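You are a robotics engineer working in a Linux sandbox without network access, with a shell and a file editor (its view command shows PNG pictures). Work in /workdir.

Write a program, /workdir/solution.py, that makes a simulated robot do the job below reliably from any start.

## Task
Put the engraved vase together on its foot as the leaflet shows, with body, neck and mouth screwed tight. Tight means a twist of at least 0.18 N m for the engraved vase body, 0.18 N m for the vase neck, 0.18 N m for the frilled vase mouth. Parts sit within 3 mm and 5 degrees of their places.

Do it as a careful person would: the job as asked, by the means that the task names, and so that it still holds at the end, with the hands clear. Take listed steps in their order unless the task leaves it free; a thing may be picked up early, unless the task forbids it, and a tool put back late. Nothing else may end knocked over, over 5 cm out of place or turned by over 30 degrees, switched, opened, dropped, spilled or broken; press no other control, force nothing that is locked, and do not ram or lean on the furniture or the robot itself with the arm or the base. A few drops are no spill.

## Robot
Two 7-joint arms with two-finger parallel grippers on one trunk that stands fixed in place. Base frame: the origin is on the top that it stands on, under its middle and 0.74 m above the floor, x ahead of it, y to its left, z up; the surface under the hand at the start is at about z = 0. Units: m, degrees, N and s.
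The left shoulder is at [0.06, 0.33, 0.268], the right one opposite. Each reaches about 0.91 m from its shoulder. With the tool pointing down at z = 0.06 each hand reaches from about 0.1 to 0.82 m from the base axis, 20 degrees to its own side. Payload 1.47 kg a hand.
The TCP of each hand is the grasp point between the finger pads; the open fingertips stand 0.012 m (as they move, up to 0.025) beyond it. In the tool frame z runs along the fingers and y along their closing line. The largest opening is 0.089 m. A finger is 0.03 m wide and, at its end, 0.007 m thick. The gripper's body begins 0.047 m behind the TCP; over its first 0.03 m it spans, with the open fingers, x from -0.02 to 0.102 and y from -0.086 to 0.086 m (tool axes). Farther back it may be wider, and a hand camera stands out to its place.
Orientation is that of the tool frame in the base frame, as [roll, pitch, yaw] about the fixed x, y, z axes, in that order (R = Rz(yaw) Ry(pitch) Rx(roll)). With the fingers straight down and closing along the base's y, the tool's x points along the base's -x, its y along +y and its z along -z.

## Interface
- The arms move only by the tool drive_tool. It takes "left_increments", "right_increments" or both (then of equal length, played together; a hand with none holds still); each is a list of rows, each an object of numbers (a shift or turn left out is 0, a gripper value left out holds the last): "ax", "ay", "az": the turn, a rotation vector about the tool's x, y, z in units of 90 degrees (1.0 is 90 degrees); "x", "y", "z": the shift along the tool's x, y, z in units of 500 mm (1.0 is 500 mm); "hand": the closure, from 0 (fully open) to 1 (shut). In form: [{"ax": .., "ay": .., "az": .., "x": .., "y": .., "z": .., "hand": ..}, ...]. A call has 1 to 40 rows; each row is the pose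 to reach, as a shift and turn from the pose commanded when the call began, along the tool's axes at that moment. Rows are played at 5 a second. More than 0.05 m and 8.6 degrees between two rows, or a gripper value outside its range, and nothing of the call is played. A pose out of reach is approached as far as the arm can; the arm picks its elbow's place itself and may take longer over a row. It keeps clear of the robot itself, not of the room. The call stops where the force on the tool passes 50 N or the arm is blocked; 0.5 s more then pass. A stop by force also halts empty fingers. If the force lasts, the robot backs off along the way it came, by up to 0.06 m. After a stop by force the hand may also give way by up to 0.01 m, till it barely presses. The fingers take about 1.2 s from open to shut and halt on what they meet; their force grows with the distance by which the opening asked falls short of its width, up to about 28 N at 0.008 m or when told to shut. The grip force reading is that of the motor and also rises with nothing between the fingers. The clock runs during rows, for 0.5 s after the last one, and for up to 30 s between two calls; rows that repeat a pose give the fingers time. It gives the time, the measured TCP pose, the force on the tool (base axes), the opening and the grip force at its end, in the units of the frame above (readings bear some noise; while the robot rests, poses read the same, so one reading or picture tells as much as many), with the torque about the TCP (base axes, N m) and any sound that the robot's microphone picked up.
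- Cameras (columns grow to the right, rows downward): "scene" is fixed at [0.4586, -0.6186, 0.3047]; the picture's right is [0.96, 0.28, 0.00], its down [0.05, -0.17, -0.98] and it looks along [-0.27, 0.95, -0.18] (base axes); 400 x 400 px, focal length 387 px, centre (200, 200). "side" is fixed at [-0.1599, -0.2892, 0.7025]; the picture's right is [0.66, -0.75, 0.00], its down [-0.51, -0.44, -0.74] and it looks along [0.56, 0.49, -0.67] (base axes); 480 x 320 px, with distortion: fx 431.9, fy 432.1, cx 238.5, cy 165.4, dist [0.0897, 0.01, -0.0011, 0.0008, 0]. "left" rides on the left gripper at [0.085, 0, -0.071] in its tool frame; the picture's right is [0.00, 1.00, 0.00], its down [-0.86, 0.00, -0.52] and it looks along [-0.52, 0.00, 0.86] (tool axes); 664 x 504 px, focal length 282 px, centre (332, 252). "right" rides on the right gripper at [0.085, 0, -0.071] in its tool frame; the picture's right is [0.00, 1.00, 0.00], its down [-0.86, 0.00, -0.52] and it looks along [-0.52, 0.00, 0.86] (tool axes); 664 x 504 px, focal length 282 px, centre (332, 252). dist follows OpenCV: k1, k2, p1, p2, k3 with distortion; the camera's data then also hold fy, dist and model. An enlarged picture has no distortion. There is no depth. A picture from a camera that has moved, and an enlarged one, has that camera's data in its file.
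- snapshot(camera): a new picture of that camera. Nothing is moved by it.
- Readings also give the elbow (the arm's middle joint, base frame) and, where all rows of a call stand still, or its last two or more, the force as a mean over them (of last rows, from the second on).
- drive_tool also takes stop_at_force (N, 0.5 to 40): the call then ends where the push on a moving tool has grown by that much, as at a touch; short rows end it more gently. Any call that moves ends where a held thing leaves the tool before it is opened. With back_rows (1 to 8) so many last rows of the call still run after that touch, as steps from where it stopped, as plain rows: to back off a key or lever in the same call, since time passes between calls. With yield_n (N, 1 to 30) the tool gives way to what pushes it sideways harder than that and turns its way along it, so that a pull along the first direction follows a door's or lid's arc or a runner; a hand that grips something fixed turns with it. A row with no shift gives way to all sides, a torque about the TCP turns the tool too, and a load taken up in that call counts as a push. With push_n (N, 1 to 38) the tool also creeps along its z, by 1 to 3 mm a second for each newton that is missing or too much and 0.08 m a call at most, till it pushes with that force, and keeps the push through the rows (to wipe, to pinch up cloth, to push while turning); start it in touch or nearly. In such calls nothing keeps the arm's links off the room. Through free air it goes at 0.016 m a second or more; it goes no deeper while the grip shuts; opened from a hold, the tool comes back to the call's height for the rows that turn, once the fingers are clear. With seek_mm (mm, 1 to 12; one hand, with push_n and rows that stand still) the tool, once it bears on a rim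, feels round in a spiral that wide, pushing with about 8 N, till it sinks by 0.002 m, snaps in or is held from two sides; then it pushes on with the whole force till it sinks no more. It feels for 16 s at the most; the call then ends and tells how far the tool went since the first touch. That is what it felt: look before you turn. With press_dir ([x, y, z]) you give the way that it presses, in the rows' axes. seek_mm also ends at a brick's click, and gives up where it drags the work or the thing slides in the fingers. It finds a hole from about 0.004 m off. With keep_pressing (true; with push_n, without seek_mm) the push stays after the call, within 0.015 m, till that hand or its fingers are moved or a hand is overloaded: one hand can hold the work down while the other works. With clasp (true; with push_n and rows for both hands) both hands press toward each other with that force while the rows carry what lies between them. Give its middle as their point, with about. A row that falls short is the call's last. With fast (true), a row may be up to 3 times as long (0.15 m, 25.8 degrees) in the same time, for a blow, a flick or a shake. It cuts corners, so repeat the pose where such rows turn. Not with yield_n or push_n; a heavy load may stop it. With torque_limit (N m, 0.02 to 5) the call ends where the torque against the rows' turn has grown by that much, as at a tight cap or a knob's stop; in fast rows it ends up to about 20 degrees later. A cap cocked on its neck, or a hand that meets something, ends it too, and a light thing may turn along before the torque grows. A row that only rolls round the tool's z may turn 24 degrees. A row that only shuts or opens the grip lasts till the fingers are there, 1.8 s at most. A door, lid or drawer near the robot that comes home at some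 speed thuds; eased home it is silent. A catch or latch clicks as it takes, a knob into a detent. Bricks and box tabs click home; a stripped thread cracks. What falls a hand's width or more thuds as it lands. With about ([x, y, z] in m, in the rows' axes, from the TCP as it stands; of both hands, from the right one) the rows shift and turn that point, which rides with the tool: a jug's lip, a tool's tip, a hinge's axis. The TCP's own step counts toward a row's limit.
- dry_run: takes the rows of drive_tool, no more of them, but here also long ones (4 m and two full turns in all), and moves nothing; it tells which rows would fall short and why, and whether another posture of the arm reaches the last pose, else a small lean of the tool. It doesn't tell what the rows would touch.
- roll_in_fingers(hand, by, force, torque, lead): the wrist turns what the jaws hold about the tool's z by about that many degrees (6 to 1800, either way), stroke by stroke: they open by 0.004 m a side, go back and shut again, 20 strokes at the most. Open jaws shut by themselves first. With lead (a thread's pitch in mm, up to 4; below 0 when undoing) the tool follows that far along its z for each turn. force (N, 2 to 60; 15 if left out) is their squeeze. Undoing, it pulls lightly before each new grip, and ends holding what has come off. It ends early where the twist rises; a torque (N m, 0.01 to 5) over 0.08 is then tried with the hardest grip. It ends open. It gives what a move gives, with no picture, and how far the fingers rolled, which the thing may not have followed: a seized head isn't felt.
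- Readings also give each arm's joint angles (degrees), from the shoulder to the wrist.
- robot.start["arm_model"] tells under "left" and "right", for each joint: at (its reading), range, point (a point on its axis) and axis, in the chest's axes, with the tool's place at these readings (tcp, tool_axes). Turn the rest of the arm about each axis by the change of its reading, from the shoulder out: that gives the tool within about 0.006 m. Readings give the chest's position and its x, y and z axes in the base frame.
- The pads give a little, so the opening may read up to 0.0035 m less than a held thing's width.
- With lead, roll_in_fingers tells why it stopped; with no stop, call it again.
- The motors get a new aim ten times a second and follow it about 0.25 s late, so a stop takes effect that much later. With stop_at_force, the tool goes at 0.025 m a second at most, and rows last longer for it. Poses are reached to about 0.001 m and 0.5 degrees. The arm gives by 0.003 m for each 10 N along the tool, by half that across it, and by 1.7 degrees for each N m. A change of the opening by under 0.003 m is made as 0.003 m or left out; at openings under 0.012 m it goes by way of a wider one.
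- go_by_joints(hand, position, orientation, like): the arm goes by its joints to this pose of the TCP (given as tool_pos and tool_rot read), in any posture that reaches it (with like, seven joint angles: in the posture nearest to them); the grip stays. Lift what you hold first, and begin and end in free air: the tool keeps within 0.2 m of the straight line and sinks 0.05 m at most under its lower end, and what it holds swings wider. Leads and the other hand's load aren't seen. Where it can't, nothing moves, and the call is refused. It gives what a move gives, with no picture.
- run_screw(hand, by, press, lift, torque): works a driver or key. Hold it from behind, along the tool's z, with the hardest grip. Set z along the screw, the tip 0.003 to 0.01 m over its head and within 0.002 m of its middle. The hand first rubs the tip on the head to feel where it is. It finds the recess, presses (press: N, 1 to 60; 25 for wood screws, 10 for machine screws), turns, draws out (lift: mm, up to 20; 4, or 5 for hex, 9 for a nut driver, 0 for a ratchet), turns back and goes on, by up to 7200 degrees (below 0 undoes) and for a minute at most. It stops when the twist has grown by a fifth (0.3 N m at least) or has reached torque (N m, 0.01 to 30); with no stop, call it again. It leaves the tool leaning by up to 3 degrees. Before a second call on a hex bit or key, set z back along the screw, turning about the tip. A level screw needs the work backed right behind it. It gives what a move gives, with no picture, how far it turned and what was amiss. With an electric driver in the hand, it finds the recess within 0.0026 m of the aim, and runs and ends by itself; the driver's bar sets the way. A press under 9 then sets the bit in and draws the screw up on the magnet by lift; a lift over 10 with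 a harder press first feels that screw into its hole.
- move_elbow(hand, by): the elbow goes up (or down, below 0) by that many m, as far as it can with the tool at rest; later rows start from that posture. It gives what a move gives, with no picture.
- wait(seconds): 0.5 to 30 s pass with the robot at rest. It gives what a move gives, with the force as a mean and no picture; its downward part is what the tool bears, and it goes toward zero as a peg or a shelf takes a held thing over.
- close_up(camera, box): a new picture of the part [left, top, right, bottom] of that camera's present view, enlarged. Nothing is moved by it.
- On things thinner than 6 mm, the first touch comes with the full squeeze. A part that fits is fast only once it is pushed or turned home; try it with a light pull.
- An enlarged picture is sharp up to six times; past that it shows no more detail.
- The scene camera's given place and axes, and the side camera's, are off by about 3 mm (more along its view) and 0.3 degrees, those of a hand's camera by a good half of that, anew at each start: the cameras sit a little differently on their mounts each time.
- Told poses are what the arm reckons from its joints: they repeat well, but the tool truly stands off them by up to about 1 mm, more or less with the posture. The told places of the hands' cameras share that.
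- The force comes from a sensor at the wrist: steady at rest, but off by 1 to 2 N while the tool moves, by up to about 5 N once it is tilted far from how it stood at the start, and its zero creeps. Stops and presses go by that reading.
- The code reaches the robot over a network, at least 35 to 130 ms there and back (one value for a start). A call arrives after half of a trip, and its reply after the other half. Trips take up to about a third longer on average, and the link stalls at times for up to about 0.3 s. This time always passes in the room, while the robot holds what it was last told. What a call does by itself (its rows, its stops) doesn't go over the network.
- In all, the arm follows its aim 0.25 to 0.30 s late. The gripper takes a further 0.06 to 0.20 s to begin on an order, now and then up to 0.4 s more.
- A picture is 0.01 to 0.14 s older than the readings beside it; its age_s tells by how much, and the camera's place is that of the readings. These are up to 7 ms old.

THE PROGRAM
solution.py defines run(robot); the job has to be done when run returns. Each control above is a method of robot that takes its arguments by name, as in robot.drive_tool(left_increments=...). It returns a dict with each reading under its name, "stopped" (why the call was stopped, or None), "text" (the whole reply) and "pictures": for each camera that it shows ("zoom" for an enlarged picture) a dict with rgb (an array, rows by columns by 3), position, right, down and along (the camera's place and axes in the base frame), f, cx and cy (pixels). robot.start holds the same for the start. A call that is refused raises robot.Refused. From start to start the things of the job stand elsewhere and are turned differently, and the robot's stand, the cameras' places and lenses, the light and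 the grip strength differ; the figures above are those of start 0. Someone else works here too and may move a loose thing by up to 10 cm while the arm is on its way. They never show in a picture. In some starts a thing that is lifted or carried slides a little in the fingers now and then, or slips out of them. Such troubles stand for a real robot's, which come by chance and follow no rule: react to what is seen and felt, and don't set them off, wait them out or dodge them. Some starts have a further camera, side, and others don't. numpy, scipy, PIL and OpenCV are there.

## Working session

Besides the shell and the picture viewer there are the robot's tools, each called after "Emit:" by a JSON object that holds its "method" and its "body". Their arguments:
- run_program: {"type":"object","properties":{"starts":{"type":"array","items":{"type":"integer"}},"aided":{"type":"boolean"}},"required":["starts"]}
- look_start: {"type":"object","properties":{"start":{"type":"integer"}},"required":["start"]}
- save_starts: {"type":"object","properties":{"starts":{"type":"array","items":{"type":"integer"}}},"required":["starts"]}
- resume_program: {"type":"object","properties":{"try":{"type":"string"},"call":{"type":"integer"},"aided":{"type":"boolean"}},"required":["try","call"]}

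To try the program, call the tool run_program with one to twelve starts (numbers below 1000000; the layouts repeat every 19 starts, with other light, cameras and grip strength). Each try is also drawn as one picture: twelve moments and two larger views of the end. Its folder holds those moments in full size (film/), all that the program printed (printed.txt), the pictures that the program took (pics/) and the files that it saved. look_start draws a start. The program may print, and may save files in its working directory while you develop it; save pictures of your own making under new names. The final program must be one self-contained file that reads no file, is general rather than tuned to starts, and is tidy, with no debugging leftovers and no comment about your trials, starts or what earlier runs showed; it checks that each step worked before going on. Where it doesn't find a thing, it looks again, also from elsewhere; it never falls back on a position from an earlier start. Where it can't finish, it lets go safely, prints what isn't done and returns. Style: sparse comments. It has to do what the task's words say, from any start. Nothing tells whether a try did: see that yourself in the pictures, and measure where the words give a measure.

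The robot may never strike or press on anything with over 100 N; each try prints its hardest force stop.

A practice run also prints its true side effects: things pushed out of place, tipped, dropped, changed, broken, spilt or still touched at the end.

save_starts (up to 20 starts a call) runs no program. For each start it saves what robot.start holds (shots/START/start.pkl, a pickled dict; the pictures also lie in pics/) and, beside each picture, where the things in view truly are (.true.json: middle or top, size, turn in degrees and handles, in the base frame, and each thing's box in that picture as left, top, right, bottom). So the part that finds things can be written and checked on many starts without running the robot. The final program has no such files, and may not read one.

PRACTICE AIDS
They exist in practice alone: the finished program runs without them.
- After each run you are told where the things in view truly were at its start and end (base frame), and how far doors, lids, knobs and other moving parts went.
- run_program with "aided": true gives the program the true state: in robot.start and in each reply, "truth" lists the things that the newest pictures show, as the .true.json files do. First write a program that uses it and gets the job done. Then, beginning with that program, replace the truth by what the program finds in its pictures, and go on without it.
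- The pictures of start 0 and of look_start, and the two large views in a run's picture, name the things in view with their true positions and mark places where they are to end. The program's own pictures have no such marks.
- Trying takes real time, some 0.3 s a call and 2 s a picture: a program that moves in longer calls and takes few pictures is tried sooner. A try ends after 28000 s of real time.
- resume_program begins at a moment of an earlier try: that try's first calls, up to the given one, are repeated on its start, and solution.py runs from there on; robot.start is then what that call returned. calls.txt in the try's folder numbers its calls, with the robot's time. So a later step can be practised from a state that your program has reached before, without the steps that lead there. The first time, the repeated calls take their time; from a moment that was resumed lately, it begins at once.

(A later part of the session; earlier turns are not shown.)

```bash
cd /workdir; cat src/a_geom.py src/b_parts.py src/c_kin.py
```

```text
"""Puts the engraved vase together on its foot and screws body, neck and mouth tight.

The parts are found by laying their turned outlines on the hand cameras' pictures. Each is taken from
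above, stood up first if it lies, and slipped onto its stud. The body is tightened while it presses the
foot on the table; neck and mouth are tightened while the other hand holds the body.
"""
from itertools import product

import cv2
import numpy as np
from scipy import ndimage
from scipy.sparse.csgraph import dijkstra
from scipy.spatial.transform import Rotation

UP = np.array([0.0, 0.0, 1.0])
FULL = 0.0888
HANDS = ("left", "right")
OTHER = {"left": "right", "right": "left"}
AREA = np.array([(-0.02, -0.46), (0.61, 0.68)])  # the working area
TABLE = np.array([(-0.05, -0.50), (0.735, 0.78)])  # as far as a fallen part is looked for
LEAFLET_HALF = 0.21


# ---------------------------------------------------------------- geometry

def unit(v):
    v = np.asarray(v, float)
    return v / np.maximum(np.linalg.norm(v, axis=-1, keepdims=True), 1e-12)


def length(v):
    return float(np.linalg.norm(v))


def angle(a, b):
    return float(np.degrees(np.arccos(np.clip(unit(a) @ unit(b), -1, 1))))


def heading(degrees):
    return np.array([np.cos(np.radians(degrees)), np.sin(np.radians(degrees)), 0.0])


def bearing(v):
    return float(np.degrees(np.arctan2(v[1], v[0])))


def turn(axis, degrees):
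    return Rotation.from_rotvec(unit(axis) * np.radians(degrees)).as_matrix()


def align(a, b):
    """The smallest rotation that takes direction a to b."""
    axis = np.cross(a, b)
    return turn(axis if length(axis) > 1e-9 else frame(a)[:, 0], angle(a, b))


def frame(z, x=None):
    z = unit(z)
    x = np.eye(3)[np.argmin(np.abs(z))] if x is None else np.asarray(x, float)
    x = unit(x - z * (x @ z))
    return np.column_stack([x, np.cross(z, x), z])


def downward(yaw, tilt=0.0):
    """Tool pointing down, its camera looking towards yaw; tilt swings the fingers that way too."""
    R = frame(-UP, -heading(yaw))
    return turn(R[:, 1], -tilt) @ R


def fingertip(width):
    """How far the fingertips stand beyond the TCP at an opening."""
    return float(np.sqrt(0.055 ** 2 - (0.0355 - (FULL - width) / 2) ** 2) - 0.030)


def segment_distance(points, a, b):
    ab = b - a
    t = np.clip((points - a) @ ab / max(ab @ ab, 1e-12), 0, 1)
    return np.linalg.norm(points - a - t[..., None] * ab, axis=-1)


# ---------------------------------------------------------------- parts

class Pose:
    """The middle of a part's underside and the direction of its axis."""

    def __init__(self, p, axis=UP):
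        self.p, self.axis = np.array(p, float), unit(axis)

    def at(self, height):
        return self.p + height * self.axis

    def into(self, p, R):
        return Pose(R.T @ (self.p - p), R.T @ self.axis)

    def out_of(self, p, R):
        return Pose(p + R @ self.p, R @ self.axis)


class Part:
    """A turned part, given by its section: (radius, height) in mm, outwards from the underside."""

    CELL, BELOW = 0.00025, 200

    def __init__(self, name, section):
        self.name = name
        self.section = np.array(section, float) / 1000
        self.radius, self.height = self.section.max(0)
        run = unit(np.roll(self.section, -1, 0) - self.section)
        self.normals = np.c_[run[:, 1], -run[:, 0]]
        before = np.roll(run, 1, 0)
        self.bends = np.degrees(np.arctan2(before[:, 0] * run[:, 1] - before[:, 1] * run[:, 0], (before * run).sum(1)))
        solid = np.zeros((int(self.height / self.CELL) + 2 * self.BELOW, 320), np.uint8)
        cv2.fillPoly(solid, [np.round(16 * (self.section / self.CELL + [0, self.BELOW])).astype(np.int32)], 1, shift=4)
        self.field = (ndimage.distance_transform_edt(solid == 0) - ndimage.distance_transform_edt(solid)) * self.CELL

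    def distance(self, points, pose):
        d = points - pose.p
        z = d @ pose.axis
        row, col = z / self.CELL + self.BELOW, np.sqrt(np.maximum((d * d).sum(-1) - z * z, 0)) / self.CELL
        i, j = np.clip(row, 0, len(self.field) - 1), np.minimum(col, self.field.shape[1] - 1)
        near, beyond = self.field[np.round(i).astype(int), np.round(j).astype(int)], np.hypot(row - i, col - j)
        return near + 0.9 * beyond * self.CELL

    def balls(self, pose):
        """Balls (x, y, z, radius) that about cover the part."""
        balls = []
        for z in np.linspace(0.004, self.height - 0.004, 1 + int(np.ceil((self.height - 0.008) / 0.025))):
            r = max(0.004, self.radius_at(z) - 0.004)
            rim = frame(pose.axis) @ np.array([heading(a) for a in range(0, 360, 45)]).T
            balls += [(*point, 0.005) for point in pose.at(z) + r * rim.T]
        return np.array(balls)

    def radius_at(self, z):
        row = self.field[int(round(np.clip(z, 0.0005, self.height - 0.0005) / self.CELL)) + self.BELOW]
        return np.nonzero(row < 0)[0].max() * self.CELL

    def rims(self, pose):
        """Points on the circles of the section's corners."""
        spokes = np.array([heading(a) for a in range(0, 360, 30)]) @ frame(pose.axis).T
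        return np.concatenate([pose.at(z) + r * spokes for r, z in self.section])

    def aloft(self, pose):
        return self.rims(pose)[:, 2].min() > 0.005

    def rest_tilt(self, pose):
        return min(RESTS[self], key=lambda tilt: abs(tilt - angle(pose.axis, UP)))

    def rest_height(self, tilt):
        return float((self.section @ [np.sin(np.radians(tilt)), -np.cos(np.radians(tilt))]).max())

    def at_rest(self, spot, tilt=0.0, yaw=0.0):
        """The pose on the table with the middle over a spot."""
        axis = np.cos(np.radians(tilt)) * UP + np.sin(np.radians(tilt)) * heading(yaw)
        return Pose(np.r_[(spot - axis * self.height / 2)[:2], self.rest_height(tilt)], axis)

    def hides(self, pose, points, eye):
        """Which points lie behind this part as seen from eye."""
        rays = unit(eye - points)
        reach = np.hypot(self.radius, self.height / 2)
        middle = ((pose.at(self.height / 2) - points) * rays).sum(1)
        steps = middle[:, None] + np.arange(-reach, reach, 0.001)
        inside = self.distance(points[:, None] + steps[..., None] * rays[:, None], pose) < -1.1 * self.CELL
        return (inside & (steps > 0.001)).any(1)

    def edges(self, pose, eye, spacing):
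        """Points and tangents of the creases and the outline that face eye, and which are outline."""
        R = frame(pose.axis, eye - pose.p + 1e-9)
        far, _, high = R.T @ (eye - pose.p)
        points, tangents, outline = [], [], []
        for i, (r, z) in enumerate(self.section):
            normal, last = self.normals[i], self.normals[i - 1]
            if r > 0.001:
                count = max(12, int(2 * np.pi * r / spacing))
                a = (np.arange(count) + 0.5) * 2 * np.pi / count
                front, behind = (n[0] * (far * np.cos(a) - r) + n[1] * (high - z) > 0 for n in (normal, last))
                rim = (front != behind) & (self.bends[i] > 0)
                keep = rim | (front & behind & (abs(self.bends[i]) > 35))
                a = a[keep]
                points.append(np.c_[r * np.cos(a), r * np.sin(a), np.full(len(a), z)])
                tangents.append(np.c_[-np.sin(a), np.cos(a), 0 * a])
                outline.append(rim[keep])
            step = self.section[(i + 1) % len(self.section)] - (r, z)
            graze = (normal[0] * r + normal[1] * (z - high)) / (normal[0] * far + 1e-12)
            count = int(round(length(step) / spacing))
            if normal[0] > 0.05 and abs(graze) < 1 and count:
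                along = (r, z) + ((np.arange(count) + 0.5) / count)[:, None] * step
                for side in (-1, 1):
                    out = np.array([[graze, side * np.sqrt(1 - graze ** 2), 0], UP])
                    points.append(along @ out)
                    tangents.append(np.tile(unit(step) @ out, (count, 1)))
                    outline.append(np.ones(count, bool))
        return pose.p + np.concatenate(points) @ R.T, np.concatenate(tangents) @ R.T, np.concatenate(outline)


class Stack(Part):
    """The vase as far as it is built."""

    def __init__(self, parts):
        self.name, self.parts = "vase", parts
        self.section = np.concatenate([part.section + (0, SEAT[part]) for part in parts])
        self.radius, self.height = self.section.max(0)
        self.field = np.full((int(self.height / self.CELL) + 2 * self.BELOW + 1, 320), 0.05)
        for part in parts:
            rows = self.field[int(SEAT[part] / self.CELL):][:len(part.field)]
            np.minimum(rows, part.field, out=rows)

    def edges(self, pose, eye, spacing):
        each = [part.edges(Pose(pose.at(SEAT[part]), pose.axis), eye, spacing) for part in self.parts]
        return tuple(np.concatenate(arrays) for arrays in zip(*each))


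SECTIONS = {
    "vase foot": [
        (0, 0), (27.5, 0), (28.7, 0.7), (29.1, 2.2), (28.7, 3.7), (27.1, 4.5), (26.35, 8.1), (24.55, 12.2),
        (21.35, 16.1), (7.95, 16.1), (7.95, 36), (6.5, 38), (0, 38)],
    "wide bead ring": [
        (9.55, 0), (20.85, 0), (22.5, 2.4), (23, 5.5), (22.5, 8.6), (20.85, 11), (9.55, 11), (8.55, 10), (8.55, 1)],
    "engraved vase body": [
        (9.35, 0), (17.9, 0), (18.1, 13), (20.5, 38), (23.3, 70), (28.65, 116.6), (25.8, 116.6), (20, 60),
        (3.95, 60), (3.95, 154), (2.5, 156), (0, 156), (0, 12), (8.35, 12), (8.35, 1.1)],
    "vase shoulder": [
        (5.6, 0), (23.6, 0), (25.6, 2.8), (25.6, 5.5), (28.9, 5.5), (29.1, 9.1), (28.5, 13.65), (26.25, 18.6),
        (23.6, 22.15), (20.9, 24.8), (4.55, 24.8), (4.55, 1.1)],
    "reeded bead ring": [
        (5.55, 0), (18.1, 0), (19.5, 0.85), (19.9, 1.65), (19.9, 7.85), (19.5, 8.65), (18.1, 9.5), (5.55, 9.5),
        (4.55, 8.5), (4.55, 1)],
    "vase neck": [
        (5.35, 0), (17.45, 0), (15.9, 4.2), (14.3, 9.15), (13.15, 16.2), (12.75, 27), (3.97, 27), (3.97, 47),
        (2.5, 49), (0, 49), (0, 10), (4.3, 10), (4.3, 1.05)],
    "small bead ring": [
        (5.55, 0), (14.35, 0), (16.05, 2.6), (16.5, 5.5), (16.05, 8.4), (14.35, 11), (5.55, 11), (4.55, 10), (4.55, 1)],
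    "frilled vase mouth": [
        (5.35, 0), (12.55, 0), (12.15, 9.6), (13.5, 19.9), (15.8, 26.7), (18.85, 31.75), (23.35, 36.1), (28.8, 39),
        (28.7, 40), (22.6, 37.4), (18.2, 32.9), (14.7, 27.7), (12.3, 18.9), (0, 18.9), (0, 12), (4.3, 12), (4.3, 1.05)],
}
PARTS = [Part(name, section) for name, section in SECTIONS.items()]
FOOT, WIDE, BODY, SHOULDER, REEDED, NECK, SMALL, MOUTH = PARTS

# Height of each part's underside in the finished vase, and of the stud's tip that it goes onto.
SEAT = dict(zip(PARTS, np.cumsum([0, 16.1, 11, 111.4, 24.8, 9.5, 27, 11]) / 1000))
BEFORE = dict(zip(PARTS[1:], PARTS))
CARRIER = {WIDE: FOOT, BODY: FOOT, SHOULDER: BODY, REEDED: BODY, NECK: BODY, SMALL: NECK, MOUTH: NECK}
TIP = {part: SEAT[carrier] + carrier.height for part, carrier in CARRIER.items()}
BUILT = {part: Stack(PARTS[:i + 1]) if i else FOOT for i, part in enumerate(PARTS)}
# Whether a part shows brass or copper from above, by its tilt.
BRASS = {(FOOT, 0): True, (WIDE, 0): True, (SHOULDER, 0): False, (SHOULDER, 180): True, (REEDED, 0): True,
         (SMALL, 0): True, (MOUTH, 0): False}
PITCH = {BODY: 0.0015, NECK: 0.00125, MOUTH: 0.00125}
THREAD = 1080  # degrees from a thread's first touch to the seat
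# Taken from above: the fingertips' height over the part's underside, and its width there.
TOP_GRIP = {FOOT: (0.020, 0.0159), WIDE: (0.002, 0.046), BODY: (0.097, 0.0574), SHOULDER: (0.0065, 0.0582),
            REEDED: (0.002, 0.0398), NECK: (0.014, 0.0267), SMALL: (0.0022, 0.033), MOUTH: (0.026, 0.0584)}
BOTTOM_GRIP = {SHOULDER: (0.016, 0.0582), MOUTH: (0.011, 0.0251)}
# The tilts at which a part can rest on the table.
RESTS = {**dict.fromkeys([*PARTS, *BUILT.values()], (0,)),
         BODY: (0, 84.7), SHOULDER: (0, 180), NECK: (0, 99.9), MOUTH: (0, 66.9, 180)}
# Taken at a slant: the heights at which the pads may bear, and how deep between them that spot may lie.
HOLDS = {FOOT: ((0.026,), 0.006), WIDE: ((0.0055,), 0.004), BODY: ((0.045,), 0.014), SHOULDER: ((0.0095,), 0.007),
         REEDED: ((0.005, 0.007), 0.004), NECK: ((0.015, 0.017, 0.019, 0.021), 0.008), SMALL: ((0.0055,), 0.004),
         MOUTH: ((0.039,), 0.012)}


# ---------------------------------------------------------------- kinematics

def hand_balls(width):
    """Balls (x, y, z, radius) in the tool frame that cover the gripper at an opening."""
    tip = fingertip(width)
    balls = []
    for side in (-1, 1):
        for x in (-0.011, 0.0, 0.011):
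            balls += [(x, side * (width / 2 + 0.004), tip - dz, 0.005) for dz in (0.004, 0.016, 0.030)]
        balls += [(0, side * (width / 2 + 0.009), tip - dz, 0.009) for dz in (0.016, 0.030)]
        balls += [(0, side * (width / 2 + 0.012), tip - 0.045, 0.013),
                  (0, side * (width / 2 + 0.030), tip - 0.072, 0.016),
                  (0, side * 0.028, -0.070, 0.029), (0, side * 0.02, -0.115, 0.037)]
    balls += [(0, 0, -0.070, 0.027), (0, 0, -0.160, 0.045), (-0.042, 0, -0.100, 0.028),
              (0.085, 0, -0.077, 0.022), (0.055, 0, -0.100, 0.013)]
    return np.array(balls)


def rolled_balls(width):
    """Balls that cover the gripper at any roll."""
    balls = hand_balls(width)
    balls = balls[(balls[:, 0] >= 0) & (balls[:, 1] >= 0)]
    return np.vstack([np.c_[balls[:, :3] @ turn(UP, a), balls[:, 3]] for a in range(0, 360, 30)])


HAND_HULL = np.array([(0, -0.04, -0.005, 0.03), (0, 0.04, -0.005, 0.03), (0, -0.04, -0.06, 0.045),
                      (0, 0.04, -0.06, 0.045), (0, 0, -0.11, 0.07), (0, 0, -0.16, 0.045), (0.075, 0, -0.085, 0.035)])


class Chain:
    """One arm's joints, for batches of postures (radians)."""

    def __init__(self, model, chest):
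        self.zero = np.radians(model["at"])
        self.limits = np.radians(model["range"])
        self.points = np.array(model["point"]) + chest
        self.axes = unit(model["axis"])
        self.tcp = np.array(model["tcp"]) + chest
        self.tool = Rotation.from_matrix(np.array(model["tool_axes"]).T).as_matrix()
        self.shoulder = self.points[0]
        self.sense = float(np.sign(self.axes[0, 2]))
        self.roll_sense = float(np.sign(self.axes[6] @ self.tool[:, 2]))
        self.skew = np.array([np.cross(np.eye(3), a) for a in self.axes])

    def forward(self, q):
        q = np.atleast_2d(q)
        R, t = np.tile(np.eye(3), (len(q), 1, 1)), np.zeros((len(q), 3))
        points, axes = [], []
        for i, K in enumerate(self.skew):
            points.append(R @ self.points[i] + t)
            axes.append(R @ self.axes[i])
            a = (q[:, i] - self.zero[i])[:, None, None]
            R = R @ (np.eye(3) + np.sin(a) * K + (1 - np.cos(a)) * (K @ K))
            t = points[-1] - R @ self.points[i]
        return R @ self.tcp + t, R @ self.tool, np.stack(points, 1), np.stack(axes, 1)

    def jacobian(self, q):
        p, R, points, axes = self.forward(q)
        J = np.concatenate([np.cross(axes, p[:, None] - points), 0.3 * axes], 2)
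        return p, R, J.transpose(0, 2, 1)

    def solve(self, p, R, q, rounds=30):
        """The postures next to q that reach the poses, and which of them do."""
        q = np.array(np.atleast_2d(q))
        for _ in range(rounds):
            at, turned, J = self.jacobian(q)
            twist = Rotation.from_matrix(R @ turned.transpose(0, 2, 1)).as_rotvec()
            error = np.concatenate([p - at, 0.3 * twist], 1)
            miss = np.linalg.norm(error, axis=1)
            if miss.max() < 2e-5:
                break
            damping = (1e-5 + 0.02 * miss ** 2)[:, None, None] * np.eye(6)
            step = (J.transpose(0, 2, 1) @ np.linalg.solve(J @ J.transpose(0, 2, 1) + damping,
                                                           error[..., None]))[..., 0]
            q += step / np.maximum(1, np.abs(step).max(1, keepdims=True) / 0.5)
            q = np.clip(q, self.limits[:, 0] + 0.02, self.limits[:, 1] - 0.02)
        return q, miss < 3e-4

    def seeds(self, p, R):
        """Plain elbow-up postures to start the search for a pose from."""
        wrist = p - 0.25 * R[:, 2] - self.shoulder
        swing = np.arctan2(wrist[1], wrist[0])
        out = []
        for elbow in (0.0, -0.6, 0.6, -1.2, 1.2):
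            q = np.array([self.sense * swing - 0.7 * elbow, -0.1, elbow, 2.2, 0.0, 1.0, 0.0])
            if np.hypot(*wrist[:2]) < 0.25:
                q[1] = -0.7
            spin = np.arange(-2.5, 2.6, 0.5)
            options = np.array([np.r_[q[:4], roll, bend, last] for roll in (-1.2, 0.0, 1.2)
                                for bend in (0.4, 1.0, 1.6) for last in spin])
            fit = np.einsum("nij,ij->n", self.forward(options)[1], R) - 0.2 * np.abs(options[:, 4])
            out.append(options[np.argmax(fit)])
        return np.array(out)

    def room(self, q):
        """Angle left to the nearest joint limit."""
        return np.minimum(q - self.limits[:, 0], self.limits[:, 1] - q).min(-1)

    def strain(self, q):
        """How awkward the postures are."""
        q = np.atleast_2d(q)
        spare = np.minimum(q - self.limits[:, 0], self.limits[:, 1] - q)
        least = np.linalg.svd(self.jacobian(q)[2], compute_uv=False)[:, -1]
        return (6 * (np.maximum(0, 0.5 - spare) ** 2).sum(1) + 0.25 * q[:, 2] ** 2 + 0.1 * q[:, 4] ** 2
                + 0.02 * q[:, 6] ** 2 + 20 * np.maximum(0, 0.1 - least))

    def balls(self, q, tool_balls):
        """Centres (posture, ball, 3) and radii: upper arm 0-3, forearm 4-8, wrist 9-11, then the hand."""
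        p, R, points, axes = self.forward(q)
        shoulder, upper, elbow, wrist = points[:, 1], points[:, 2], points[:, 3], points[:, 4]
        fore = unit(axes[:, 4] * np.einsum("ni,ni->n", axes[:, 4], wrist - elbow)[:, None])
        centres = [shoulder + t * (upper - shoulder) for t in (0.0, 0.33, 0.66)] + [elbow]
        centres += [wrist - d * fore for d in (0.30, 0.23, 0.16, 0.08, 0.0)]
        centres += [points[:, 6] - d * R[:, :, 2] for d in (0.10, 0.055)] + [(wrist + points[:, 6]) / 2]
        radii = [0.085, 0.075, 0.065, 0.09, 0.075, 0.055, 0.06, 0.07, 0.075, 0.052, 0.047, 0.055]
        hand = p[:, None] + np.einsum("nij,bj->nbi", R, tool_balls[:, :3])
        return np.concatenate([np.stack(centres, 1), hand], 1), np.r_[radii, tool_balls[:, 3]]
```

```bash
cd /workdir; cat src/d_arm.py
```

```text
# ---------------------------------------------------------------- room and arms

class Trouble(Exception):
    """A step that did not work out."""


class NoWay(Trouble):
    """A move that was not begun."""


class VaseGone(Trouble):
    """The vase is not where it was last seen."""


SETBACKS = (Trouble, ArithmeticError, LookupError, ValueError, cv2.error)


class Room:
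    """What the arms have to keep clear of."""

    STAND = [((0, 0, 0), (0, 0, 0.05), 0.058), ((0.05, 0, 0.098), (-0.11, 0, 0.098), 0.032),
             ((-0.01, 0, 0.1), (-0.17, 0, 0.75), 0.028)]
    BACK = np.moveaxis(np.mgrid[40:74, -90:120, 0:1][..., 0], 0, -1) / 100

    def __init__(self):
        self.poses = {}
        self.bare, self.leeway = np.zeros(self.BACK.shape[:2], bool), np.full(self.BACK.shape[:2], -1.0)
        self.vase = FOOT
        # Front edge, backward direction and half width; until it is seen, the whole back of the table is shunned.
        self.leaflet = (np.array([0.48, 0.1, 0.0]), heading(0), 0.5)

    def built_up_to(self, part):
        self.poses[BUILT[part]] = self.poses.pop(self.vase)
        self.vase = BUILT[part]

    def lose(self, part, point):
        """Notes where a part that fell from a point is likely to be."""
        if part is not FOOT and length((point - self.poses[self.vase].p)[:2]) < 0.03:
            self.built_up_to(part)
        else:
            self.poses[part] = part.at_rest(point)

    def leaflet_distance(self, points):
        edge, back, half = self.leaflet
        d = points - edge
        slope = 0.85 * (d @ back) - 0.52 * d[..., 2]
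        out = np.stack([-slope, np.abs(d @ np.cross(UP, back)) - half, d[..., 2] - 0.27, -(d @ back)], -1)
        face, corner = out.max(-1), np.linalg.norm(np.maximum(out[..., :3], 0), axis=-1)
        return np.maximum(face, 0.8 * corner + np.minimum(face, 0))

    def back_distance(self, points):
        """Distance to the back of the table beside the leaflet, where it has not been seen to be bare."""
        edge, back, half = self.leaflet
        cells = np.clip(np.round(100 * (points - self.BACK[0, 0])[..., :2]), 0, np.array(self.bare.shape) - 1)
        return np.max([0.60 - points[..., 0], points[..., 2] - 0.45,
                       half + 0.05 - np.abs((points - edge) @ np.cross(UP, back)),
                       self.leeway[tuple(np.moveaxis(cells.astype(int), -1, 0))]], 0)

    def note_bare(self, bare):
        self.bare |= bare
        self.leeway[:] = -1.0
        self.leeway = 0.01 * ndimage.distance_transform_edt(self.bare | (self.back_distance(self.BACK) > 0)) - 0.02

    def distance(self, points, skip=()):
        """Distance to everything but the table and the arms."""
        x, y, z = np.moveaxis(points, -1, 0)
        shelf = np.max([0.58 - x, y - 0.08, (1.23 - x - z) / np.sqrt(2)], 0)
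        d = np.min([self.leaflet_distance(points), self.back_distance(points), shelf, 0.74 - x], 0)
        for a, b, r in self.STAND:
            d = np.minimum(d, segment_distance(points, np.array(a, float), np.array(b, float)) - r)
        for part, pose in self.poses.items():
            if part not in skip:
                d = np.minimum(d, part.distance(points, pose))
        return d


# Extra room kept from each ball of the other arm, and what a turn of each joint counts on a route.
BERTH = np.r_[[0.045] * 4, [0.025] * 6, 0, 0.025, 0, 0, 0, 0, 0.025, 0, 0]
EFFORT = np.array([1.0, 1.3, 0.8, 1.0, 0.7, 0.7, 0.25])
COLUMN = 0.066  # the robot lets no hand come nearer to the axis of an arm's base
TUCKED = [(-12, 0, 128, 0, 62), (-12, 0, 110, 0, 80), (-40, 0, 132, 0, 88)]  # joints 2 to 6


class Arm:
    def __init__(self, cell, name):
        self.cell, self.name = cell, name
        start = cell.robot.start
        self.chain = Chain(start["arm_model"][name], np.array(start["chest position"]))
        self.base = self.chain.shoulder * [1, 1, 0]
        self.park = np.radians([60 * np.sign(self.base[1]) * self.chain.sense, *TUCKED[0], 0])
        self.held = self.in_hand = self.held_width = None
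        self.way_out = None
        self.held_up = []
        self.came_by = np.zeros((0, 7))
        self.eye = Eye(self)

    def read(self, key):
        return self.cell.state[f"{self.name}_{key}"]

    @property
    def other(self):
        return self.cell.arms[OTHER[self.name]]

    @property
    def q(self):
        return np.radians(self.read("joint angles"))

    @property
    def p(self):
        return np.array(self.read("tool_pos"))

    @property
    def R(self):
        return Rotation.from_euler("xyz", self.read("tool_rot"), degrees=True).as_matrix()

    @property
    def width(self):
        return self.read("grip_width")

    def tool_balls(self, width=None):
        balls = hand_balls(self.width if width is None else width)
        return np.vstack([balls, self.held.balls(self.in_hand)]) if self.held else balls

    def clearance(self, q, tool=None, skip=(), table=True, beside=None):
        """The least gap, for each posture, to the room, the other arm and the arm itself."""
        centres, radii = self.chain.balls(q, self.tool_balls() if tool is None else tool)
        gap = self.cell.room.distance(centres, skip) - radii
        gap = np.minimum(gap, centres[..., 2] - radii + (0 if table else 0.03) * (radii < 0.01))
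        for arm, first, radius in ((self, 7, 0.046), (self.other, 0, 0.048)):
            part = centres[:, first:]
            column = np.minimum(segment_distance(part, arm.base, arm.base + 0.25 * UP) - radius,
                                np.hypot(np.maximum(np.linalg.norm(part[..., :2] - arm.base[:2], axis=-1) - 0.064, 0),
                                         np.maximum(part[..., 2] - 0.012, 0)))
            gap[:, first:] = np.minimum(gap[:, first:], column - radii[first:])
        gap = gap.min(1)
        for near, far, slack in ((slice(0, 3), slice(9, None), 0.03), (slice(4, 8), slice(12, None), 0.025)):
            apart = np.linalg.norm(centres[:, near, None] - centres[:, None, far], axis=-1)
            gap = np.minimum(gap, (apart - radii[near, None] - radii[far]).min((1, 2)) + slack)
        theirs, their_radii = self.other.chain.balls(self.other.q if beside is None else beside, HAND_HULL)
        apart = np.linalg.norm(centres[:, :, None] - theirs[0], axis=-1)
        return np.minimum(gap, (apart - radii[:, None] - their_radii - BERTH).min((1, 2)))

    def may_try(self, p, R, tool, skip, least):
        """Whether the tool alone has room at a pose, and was not held up on its way to such a pose before."""
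        centres = p + tool[:, :3] @ R.T
        columns = [segment_distance(centres, arm.base, arm.base + 0.2 * UP) - COLUMN for arm in (self, self.other)]
        return (length(p - self.chain.shoulder) < 0.95
                and (np.min([self.cell.room.distance(centres, skip), *columns], 0) - tool[:, 3]).min() > least
                and not any(length(p - at) < 0.015 and np.trace(R.T @ turned) > 2.9 for at, turned in self.held_up))

    def plan(self, targets, back=0.0, tool=None, skip=(), least=0.003, beside=None):
        """Ways to reach targets (p, R, cost) from back (m) along the tool: (cost, index, posture there), best first."""
        tool = self.tool_balls() if tool is None else tool
        beside = self.other.park if beside is None else beside
        index = [i for i, (p, R, _) in enumerate(targets) if self.may_try(p, R, tool, skip, least)]
        if not index:
            return []
        seeds = [self.chain.seeds(*targets[i][:2]) for i in index]
        index = np.repeat(index, len(seeds[0]))
        p, R, cost = (np.array([targets[i][k] for i in index], float) for k in range(3))
        q, ok = self.chain.solve(p, R, np.concatenate(seeds))
        if not ok.any():
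            return []
        index, p, R, cost, q = (v[ok] for v in (index, p, R, cost, q))
        stages = np.linspace(0, back, 1 + int(np.ceil(back / 0.035)))
        trail, ok = self.track(q, [(p - d * R[:, :, 2], R) for d in stages])
        gap = np.min([self.clearance(q, tool, skip, False, beside) for q in trail.transpose(1, 0, 2)], 0)
        cost += np.maximum(self.chain.strain(trail[:, 0]), self.chain.strain(trail[:, -1]))
        cost += 150 * np.maximum(0, 0.015 - gap)
        cost += min(0.25 * self.cell.failures, 1.5) * self.cell.random.random(len(targets))[index]
        return [(cost[k], index[k], trail[k, -1]) for k in np.argsort(cost) if ok[k] and gap[k] > least]

    def take_up(self, ways, alone=True):
        """Travels to the first of the planned ways that it can get to, and gives its index."""
        if ways and alone:
            self.other.retire()
        ways = sorted(ways, key=lambda way: way[0] + 0.05 * length(way[2] - self.q))
        trouble = NoWay(f"out of the {self.name} arm's reach")
        tried = []
        for _, index, q in ways:
            if len(tried) < 6 and all(np.abs(q - other).max() > 0.3 for other in tried):
                tried.append(q)
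                try:
                    self.travel(q)
                    return index
                except NoWay as error:
                    trouble = error
        raise trouble

    def retire(self):
        if np.abs(self.q - self.park).max() > 0.2:
            try:
                self.travel(self.park)
            except NoWay:
                self.other.travel(self.other.park)
                self.travel(self.park)

    def track(self, q, poses):
        """Follows poses from the postures q, as drive_tool would. Gives all postures met and who got through."""
        trail, alive = [], np.ones(len(q), bool)
        for p, R in poses:
            moved, ok = self.chain.solve(p, R, q, 10)
            alive &= ok & (np.abs(moved - q).max(1) < 0.6) & (self.chain.room(moved) > 0.04)
            q = moved
            trail.append(q)
        return np.stack(trail, 1), alive

    def perches(self, q):
        """Postures with the tool raised and drawn back from where it is at q, or with the arm drawn in."""
        p, R = (v[0] for v in self.chain.forward(q)[:2])
        spots = np.array([p + up * UP - back * R[:, 2] for up in (0.04, 0.10, 0.17) for back in (0, 0.06)])
        found, ok = self.chain.solve(spots, R, np.tile(q, (len(spots), 1)))
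        tucked = [np.r_[q[0] + 0.7 * q[2], np.radians(shape), q[6]] for shape in TUCKED]
        return np.vstack([found[ok], tucked])

    def route(self, goal):
        """Joint-space corners of a short, clear way to the goal."""
        start, random, tool = self.q, self.cell.random, self.tool_balls()

        def gaps(qs):
            centres, radii = self.chain.balls(qs, tool)
            return np.c_[self.clearance(qs, tool), (centres[:, 12:, 2] - radii[12:]).min(1) - 0.04]

        ends = gaps(np.array([start, goal]))

        def clear(qs):
            need = [gap - 0.002 + 0.05 * np.abs((qs - q) * EFFORT).max(1, keepdims=True)
                    for q, gap in zip((start, goal), ends)]
            return (gaps(qs) >= np.minimum(0.03, np.minimum(*need))).all(1)

        perches = np.vstack([self.perches(start), self.perches(goal), self.came_by])
        nodes = anchors = np.vstack([start, goal, perches[clear(perches)]])
        tested = {}
        for spread in (0.05, 0.15, 0.3, 0.5, 0.7):
            a, b = anchors[random.integers(len(anchors), size=(2, 90))]
            share = np.clip(random.random((90, 1)) + random.normal(0, 0.25, (90, 7)), 0, 1)
            extra = a + share * (b - a) + random.normal(0, spread, (90, 7))
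            extra = np.clip(extra, *(self.chain.limits + [0.06, -0.06]).T)
            nodes = np.vstack([nodes, extra[clear(extra)]])
            cost = np.linalg.norm((nodes[:, None] - nodes) * EFFORT, axis=-1)
            cost = cost + 0.15 * cost ** 2 + 0.12
            cost[len(anchors):] += 0.25
            for (i, j), ok in tested.items():
                cost[i, j], cost[j, i] = ok * cost[i, j], ok * cost[j, i]
            cost[0, 1] *= 0.01
            for _ in range(150):
                before = dijkstra(cost, indices=0, return_predecessors=True)[1]
                way = [1]
                while way[-1] > 0:
                    way.append(before[way[-1]])
                if way[-1] < 0:
                    break
                for i, j in map(sorted, zip(way, way[1:])):
                    if (i, j) not in tested:
                        steps = 2 + int(np.abs(nodes[j] - nodes[i]).max() / 0.04)
                        tested[i, j] = clear(np.linspace(nodes[i], nodes[j], steps)).all()
                    if not tested[i, j]:
                        cost[i, j] = cost[j, i] = 0
                        cost[j] *= 1.1 if j >= len(anchors) else 1
                        break
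                else:
                    return nodes[way[-2::-1]]
        raise NoWay(f"no clear way for the {self.name} arm")

    def travel(self, goal):
        """Goes by the joints to a posture, in legs short enough to be run as planned."""
        self.came_by = np.vstack([self.q, self.route(goal)])
        for corner in self.came_by[1:]:
            start = self.q
            for legs in range(1, 9):
                p = self.chain.forward(np.linspace(start, corner, 6 * legs + 1))[0]
                runs = [p[6 * i:6 * i + 7] for i in range(legs)]
                if all(segment_distance(run, run[0], run[-1]).max() < 0.07
                       and run[:, 2].min() > min(run[0, 2], run[-1, 2]) - 0.02 for run in runs):
                    break
            for q in np.linspace(start, corner, legs + 1)[1:]:
                if np.abs(q - self.q).max() < 0.002:
                    continue
                p, R = (v[0] for v in self.chain.forward(q)[:2])
                self.cell.call("go_by_joints", hand=self.name, position=p.tolist(), like=np.degrees(q).tolist(),
                               orientation=Rotation.from_matrix(R).as_euler("xyz", degrees=True).tolist())
                if length(self.p - p) > 0.01:
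                    raise Trouble(f"the {self.name} arm stopped on its way: {self.cell.state['stopped']}")

    def rows(self, shift, spin=(0, 0, 0), step=0.03, swing=7.0, width=None):
        """Rows for a straight shift (m) and turn (degrees) in the tool's axes."""
        n = int(np.clip(np.ceil(max(length(shift) / step, length(spin) / swing)), 1, 40))
        move = np.r_[np.asarray(shift) / 0.5, np.asarray(spin) / 90]
        rows = [dict(zip(("x", "y", "z", "ax", "ay", "az"), (move * (i + 1) / n).tolist())) for i in range(n)]
        if width is not None:
            for row in rows:
                row["hand"] = float(np.clip(1 - width / FULL, 0, 1))
        return rows

    def drive(self, rows, **options):
        return self.cell.call("drive_tool", **{f"{self.name}_increments": rows}, **options)

    def line(self, p, R=None, step=0.03, width=None, **options):
        spin = np.zeros(3) if R is None else Rotation.from_matrix(self.R.T @ R).as_rotvec(degrees=True)
        return self.drive(self.rows(self.R.T @ (p - self.p), spin, step, width=width), **options)

    @property
    def wound(self):
        """The wrist's roll about the tool's z, in degrees from the middle of its range."""
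        return self.chain.roll_sense * np.degrees(self.q[6])

    def roll(self, degrees, swing=20.0, advance=0.0, **options):
        return self.drive(self.rows((0, 0, advance), (0, 0, degrees), swing=swing), **options)

    def wind(self, degrees, **options):
        if abs(degrees - self.wound) > 3:
            self.roll(degrees - self.wound, **options)

    def jaws(self, width):
        self.drive(self.rows((0, 0, 0), width=width))
        return self.width

    def back_out(self):
        """Opens, unless it carries a part, and draws back from among the things."""
        if self.way_out:
            (opening, distance), self.way_out = self.way_out, None
            if not self.held:
                self.jaws(opening)
            self.line(self.p - distance * self.R[:, 2])


class Cell:
    """The robot, its latest readings and what is known of the room."""

    def __init__(self, robot):
        self.robot, self.state = robot, dict(robot.start)
        self.room = Room()
        self.arms = {name: Arm(self, name) for name in HANDS}
        self.overviews = []
        self.turn_left = 0
        self.random = np.random.default_rng(0)
        self.failures = 0  # of the step in hand; the more there are, the more other ways get tried

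    def call(self, control, **arguments):
        try:
            reply = getattr(self.robot, control)(**arguments)
        except self.robot.Refused as refusal:
            raise NoWay(f"{control} was refused: {refusal}") from None
        self.state.update(reply)
        for arm in self.arms.values():
            if arm.held and (arm.width < arm.held_width - 0.005 or "left the tool" in (reply["stopped"] or "")):
                part, arm.held = arm.held, None
                self.room.lose(part, arm.in_hand.out_of(arm.p, arm.R).p)
                raise Trouble(f"the {part.name} slipped out of the fingers")
        return reply
```

```bash
cd /workdir; cat src/f_eye.py src/g_find.py
```

```text
class Eye:
    """A hand's camera."""

    def __init__(self, arm):
        self.arm = arm
        view = View(arm.cell.robot.start["pictures"][arm.name])
        self.f, self.centre, self.size = view.f, view.centre, view.size
        self.offset, self.axes = arm.R.T @ (view.eye - arm.p), arm.R.T @ view.R
        self.mount = np.zeros(6)
        self.calibrated = False

    def view(self, picture):
        view = View(picture, None, self.arm.width, self.mount)
        R = view.told[1] @ self.axes.T
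        view.tool = view.told[0] - R @ self.offset, R
        return view

    def whole(self):
        return self.view(self.arm.cell.call("snapshot", camera=self.arm.name)["pictures"][self.arm.name])

    def close(self, points, margin):
        """An enlarged picture of the points and of margin (m) around them."""
        d = ((np.atleast_2d(points) - self.arm.p) @ self.arm.R - self.offset) @ self.axes - self.mount[:3]
        depth = np.maximum(d[:, 2:], 0.03)
        pixels, extra = self.centre + self.f * d[:, :2] / depth, self.f * margin / depth
        low, high = (pixels - extra).min(0), (pixels + extra).max(0)
        half = self.size / 2 * np.clip(((high - low) / self.size).max(), 1 / 6, 0.98)
        middle = np.clip((low + high) / 2, half, self.size - half)
        box = [int(round(v)) for v in (*(middle - half), *(middle + half))]
        return self.view(self.arm.cell.call("close_up", camera=self.arm.name, box=box)["pictures"]["zoom"])

    def at(self, part, pose, margin=0.008):
        return self.close(part.rims(pose), margin)

    def calibrate(self, rounds, part, pose):
        """Finds the camera's true seat from rounds of pictures of a standing part; within a round only the wrist turned."""
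        views = [view for group in rounds for view in group]
        owner = [i for i, group in enumerate(rounds) for _ in group]
        rough = [Sweep(view, pose.p, 1800, 0.008).slide(part, pose)[0] for view in views]
        seen = [fit([view], part, guess, near(guess, 0.003, 0.2)) for view, guess in zip(views, rough)]
        if min(score for _, score in seen) < 0.35:
            return False
        traces = [Trace(view, part, found).snap(0.0005) for view, (found, _) in zip(views, seen)]
        weights = np.concatenate([trace.weights for trace in traces])

        def residuals(x):
            places = pose.p * [1, 1, 0] + x[6:].reshape(-1, 3)
            for view in views:
                view.remount(x[:6])
            misses = [trace.misses(Pose(places[i])) for trace, i in zip(traces, owner)]
            drift = np.diff(places, axis=0).ravel()
            prior = np.r_[x[:3] / 0.002, x[3:6] / 0.003, places[:, 2] / 0.0005, drift / 0.0003]
            return np.concatenate(misses), weights, prior

        x = descend(residuals, np.r_[[1e-4] * 3, [5e-4] * 3, [1e-4] * 3 * len(rounds)], 8)
        misses = residuals(x)[0]
        self.calibrated = bool(np.median(np.abs(misses[weights > 0.5])) < 2 and length(x[:3]) < 0.008)
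        if self.calibrated:
            self.mount = x[:6]
        return self.calibrated


# ---------------------------------------------------------------- finding things

def find_leaflet(views):
    """The leaflet's front edge, where the table turns bright along a line of the leaflet's width."""
    best = 0.0, None
    xs, ys = np.arange(0.38, 0.68, 0.002), np.arange(-0.6, 0.9, 0.005)
    span = int(2 * LEAFLET_HALF / 0.005)
    for yaw in np.arange(-20, 20.1, 1.0):
        back, across = heading(yaw), heading(yaw + 90)
        points = xs[:, None, None] * back + ys[:, None] * across
        total, count = np.zeros((2, len(xs), len(ys)))
        for view in views:
            pixels = [view.project(points + d * back) for d in (-0.012, -0.003, 0.003)]
            far, table, paper = (view.sample(p).mean(-1) + 5 for p in pixels)
            seen = view.inside(pixels[0]) & view.inside(pixels[2]) & ~view.gripper_mask(pixels[2])
            total += seen * (np.clip((paper - np.maximum(table, far)) / table, 0, 0.12) - 0.05)
            count += seen
        score = ndimage.uniform_filter1d(total / np.maximum(count, 1), span, axis=1, mode="constant") / 0.07
        i, j = np.unravel_index(score.argmax(), score.shape)
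        if score[i, j] > best[0]:
            best = score[i, j], (points[i, j] - 0.003 * back, back, LEAFLET_HALF + 0.012)
    return best


def within(points, area):
    return ((points[..., :2] > area[0]) & (points[..., :2] < area[1])).all(-1)


def free_table(view, cell, known):
    """Mask of the pixels that show the table, but for the known things on it."""
    pixels = np.stack(np.meshgrid(*(np.arange(1.5, n, 4) for n in view.size)), -1)
    rays, spots = view.rays(pixels), view.on_level(pixels, 0)
    free = within(spots, TABLE if cell.failures else AREA) & ~view.gripper_mask(pixels)
    for height in np.arange(0, 0.28, 0.02):
        free &= cell.room.leaflet_distance(view.on_level(pixels, height)) > 0.01
    balls = [(np.array(a) + t * (np.array(b) - a), r) for a, b, r in Room.STAND for t in np.linspace(0, 1, 12)]
    for arm in cell.arms.values():
        centres, radii = arm.chain.balls(arm.q, arm.tool_balls())
        balls += [ball for ball in zip(centres[0], radii) if length(ball[0] - view.eye) > 0.25]
        balls += [(arm.base + z * UP, 0.056) for z in np.arange(0.02, 0.26, 0.02)]
        free &= np.linalg.norm(spots - arm.base, axis=-1) > 0.07
    for centre, radius in balls:
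        free &= rays @ unit(centre - view.eye) < np.sqrt(max(0, 1 - (radius / length(centre - view.eye)) ** 2))
    free = cv2.resize(free.astype(np.uint8), tuple(view.size), interpolation=cv2.INTER_NEAREST)
    for part, pose in known:
        if (part.rims(pose) - view.eye).dot(view.R[:, 2]).min() > 0.02:
            hull = silhouette(view, part, pose).astype(np.int32)
            cv2.polylines(cv2.fillConvexPoly(free, hull, 0), [hull], True, 0, 10)
    return free > 0


def blobs(view, free):
    """The outlines, as pixels, of the patches of sharp edges on the free table."""
    smooth = cv2.GaussianBlur(view.image, (0, 0), 0.8)
    slope = np.sqrt(sum((cv2.Sobel(smooth, cv2.CV_32F, *d) ** 2).sum(2) for d in ((1, 0), (0, 1)))) / 8
    edges = (slope > max(6.0, 4 * np.median(slope[free]))) & free
    patches = cv2.morphologyEx(edges.astype(np.uint8), cv2.MORPH_CLOSE, np.ones((5, 5), np.uint8))
    found = []
    for contour in cv2.findContours(patches, cv2.RETR_EXTERNAL, cv2.CHAIN_APPROX_SIMPLE)[0]:
        hull = cv2.convexHull(contour)[:, 0]
        if min(extent(view.on_level(hull, 0.01))) > 0.022:
            found.append(hull)
    return found


def extent(outline):
    return cv2.minAreaRect(outline[:, :2].astype(np.float32))[1]


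def bare_back(view, free, hulls):
    """Which spots at the back of the table a view shows to be bare."""
    bare = free.astype(np.uint8)
    for hull in hulls:
        cv2.fillConvexPoly(bare, hull, 0)
    pixels = view.project(Room.BACK)
    u, v = np.moveaxis(np.clip(pixels, 0, view.size - 1).astype(int), -1, 0)
    return view.inside(pixels) & (bare[v, u] > 0)


def brassy(view, part, pose):
    """The share of a part's picture that is of a warmer colour than its surroundings."""
    hull = silhouette(view, part, pose).astype(np.int32)
    inside = cv2.fillConvexPoly(np.zeros(view.rgb.shape[:2], np.uint8), hull, 1) > 0
    smooth = cv2.blur(view.image, (5, 5))
    warmth = (smooth[..., 0] - smooth[..., 2]) / (smooth[..., 0] + smooth[..., 2] + 60)
    if inside.all() or not inside.any():
        return 0.0
    return float(np.mean(warmth[inside] > np.median(warmth[~inside]) + 0.12))


def settle(view, part, tilt, pose, reach, screens=()):
    """Fits a resting part to a close picture, from a pose that is within reach (m) of the true one."""
    centre, yaw = pose.at(part.height / 2), bearing(pose.axis)
    sweep = Sweep(view, centre, 1800, reach)
    swings = np.linspace(-1, 1, 9) * np.degrees(0.012 / part.height) if 10 < tilt < 170 else [0]
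    pose = max((sweep.slide(part, part.at_rest(centre, tilt, yaw + swing), screens) for swing in swings),
               key=lambda found: found[1])[0]
    return fit([view], part, pose, resting(part, tilt, pose), 0.0015, screens)


def recognise(view, outline, parts):
    """How each of the parts would lie within an outline on the table: (score, part, pose)."""
    (x, y), size, _ = cv2.minAreaRect(outline[:, :2].astype(np.float32))
    spot = np.array([x, y, 0.01])
    sweep = Sweep(view, spot, 1000, max(0.012, max(size) / 2 - 0.008))
    found = []
    for part in parts:
        for tilt in RESTS[part]:
            lying = 10 < tilt < 170
            if max(size) < 0.75 * max(2 * part.radius, lying * part.height):
                continue
            yaws = range(0, 360, 3 if part is BODY else 10) if lying else [0]
            tries = sorted((sweep.slide(part, part.at_rest(spot, tilt, yaw)) for yaw in yaws), key=lambda t: -t[1])
            for pose in [tries[0][0]] + [pose for pose, _ in tries if pose.axis @ tries[0][0].axis < 0.7][:1]:
                pose, score = settle(view, part, tilt, sweep.slide(part, pose)[0], 0.005)
                score *= min(1, Trace(view, part, pose).share / 0.7)
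                if BRASS.get((part, tilt)) == (brassy(view, part, pose) < 0.06):
                    score *= 0.5
                found.append((score, part, pose))
    return found


def silhouette(view, part, pose):
    return cv2.convexHull(view.project(part.rims(pose)).astype(np.float32))


def share_within(inner, outer):
    return cv2.intersectConvexConvex(inner, outer)[0] / max(cv2.contourArea(inner), 1.0)


def scan(arm, view, wanted, doubted):
    """The poses of those wanted parts that are seen in a view of the table; the doubted are made out anew."""
    room = arm.cell.room
    known = [(part, pose) for part, pose in room.poses.items() if part not in wanted]
    free = free_table(view, arm.cell, known)
    hulls = blobs(view, free)
    if arm.cell.failures:
        room.note_bare(bare_back(view, free, hulls))
    found, outlines = {}, []
    for hull in (hull.astype(np.float32) for hull in hulls):
        there = [(part, silhouette(view, part, room.poses[part])) for part in wanted if part in room.poses]
        there = [(part, shape) for part, shape in there if share_within(shape, hull) > 0.3]
        if (len(there) == 1 and there[0][0] not in doubted
                and share_within(there[0][1], hull) > 0.85 and share_within(hull, there[0][1]) > 0.5):
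            found[there[0][0]] = room.poses[there[0][0]]
        else:
            outlines.append(view.on_level(hull, 0.01))
    missing = [part for part in wanted if part not in found]
    guesses = [guess for outline in outlines if missing and max(extent(outline)) < 0.3
               for guess in recognise(arm.eye.close(outline, 0.012), outline, missing)]
    for score, part, pose in sorted(guesses, key=lambda guess: -guess[0]):
        core, shape, middle = part.balls(pose)[:, :3], silhouette(view, part, pose), pose.at(part.height / 2)
        if score > (0.36 if within(middle, AREA) else 0.45) and part not in found and all(
                other.distance(core, at).min() > 0 and share_within(shape, silhouette(view, other, at)) < 0.4
                for other, at in [*found.items(), *known]):
            found[part] = part.at_rest(middle, part.rest_tilt(pose), bearing(pose.axis))
            room.note_bare(part.distance(Room.BACK + 0.01 * UP, found[part]) < 0.035)
    return found


# Hand, place, the way its camera looks, and its tilt that way.
VIEWPOINTS = [("left", (0.34, 0.10, 0.44), 180, -8), ("left", (0.34, 0.38, 0.44), 180, -8),
              ("right", (0.34, -0.15, 0.44), 180, -8), ("left", (0.36, 0.16, 0.36), 180, 12),
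              ("left", (0.30, 0.52, 0.36), -120, 10), ("left", (0.36, 0.25, 0.40), -90, -10),
              ("right", (0.36, -0.10, 0.40), 90, -10), ("right", (0.36, -0.10, 0.36), 150, 12),
              ("left", (0.50, 0.52, 0.38), 180, -35), ("right", (0.46, -0.28, 0.38), 180, -35)]


def survey(cell, wanted, needed):
    """Finds the wanted parts anew, from one viewpoint after another until the needed ones are seen."""
    room, found, first = cell.room, {}, max(cell.failures - 1, 0) % len(VIEWPOINTS)
    for name, p, yaw, tilt in VIEWPOINTS[first:] + VIEWPOINTS[:first]:
        arm = cell.arms[name]
        try:
            arm.take_up(arm.plan([(np.array(p), downward(yaw, tilt), 0)]))
        except Trouble:
            continue
        view = arm.eye.whole()
        if len(cell.overviews) < 3:
            cell.overviews.append(view)
            score, leaflet = find_leaflet(cell.overviews)
            if score > 0.25:
                room.leaflet = leaflet
        doubted = [part for part in needed if part is not room.vase]
        found.update(scan(arm, view, [part for part in wanted if part not in found], doubted))
        room.poses.update(found)
        if all(part in found and room.back_distance(found[part].at(part.height / 2)) > 0.08 for part in needed):
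            break
    return found
```

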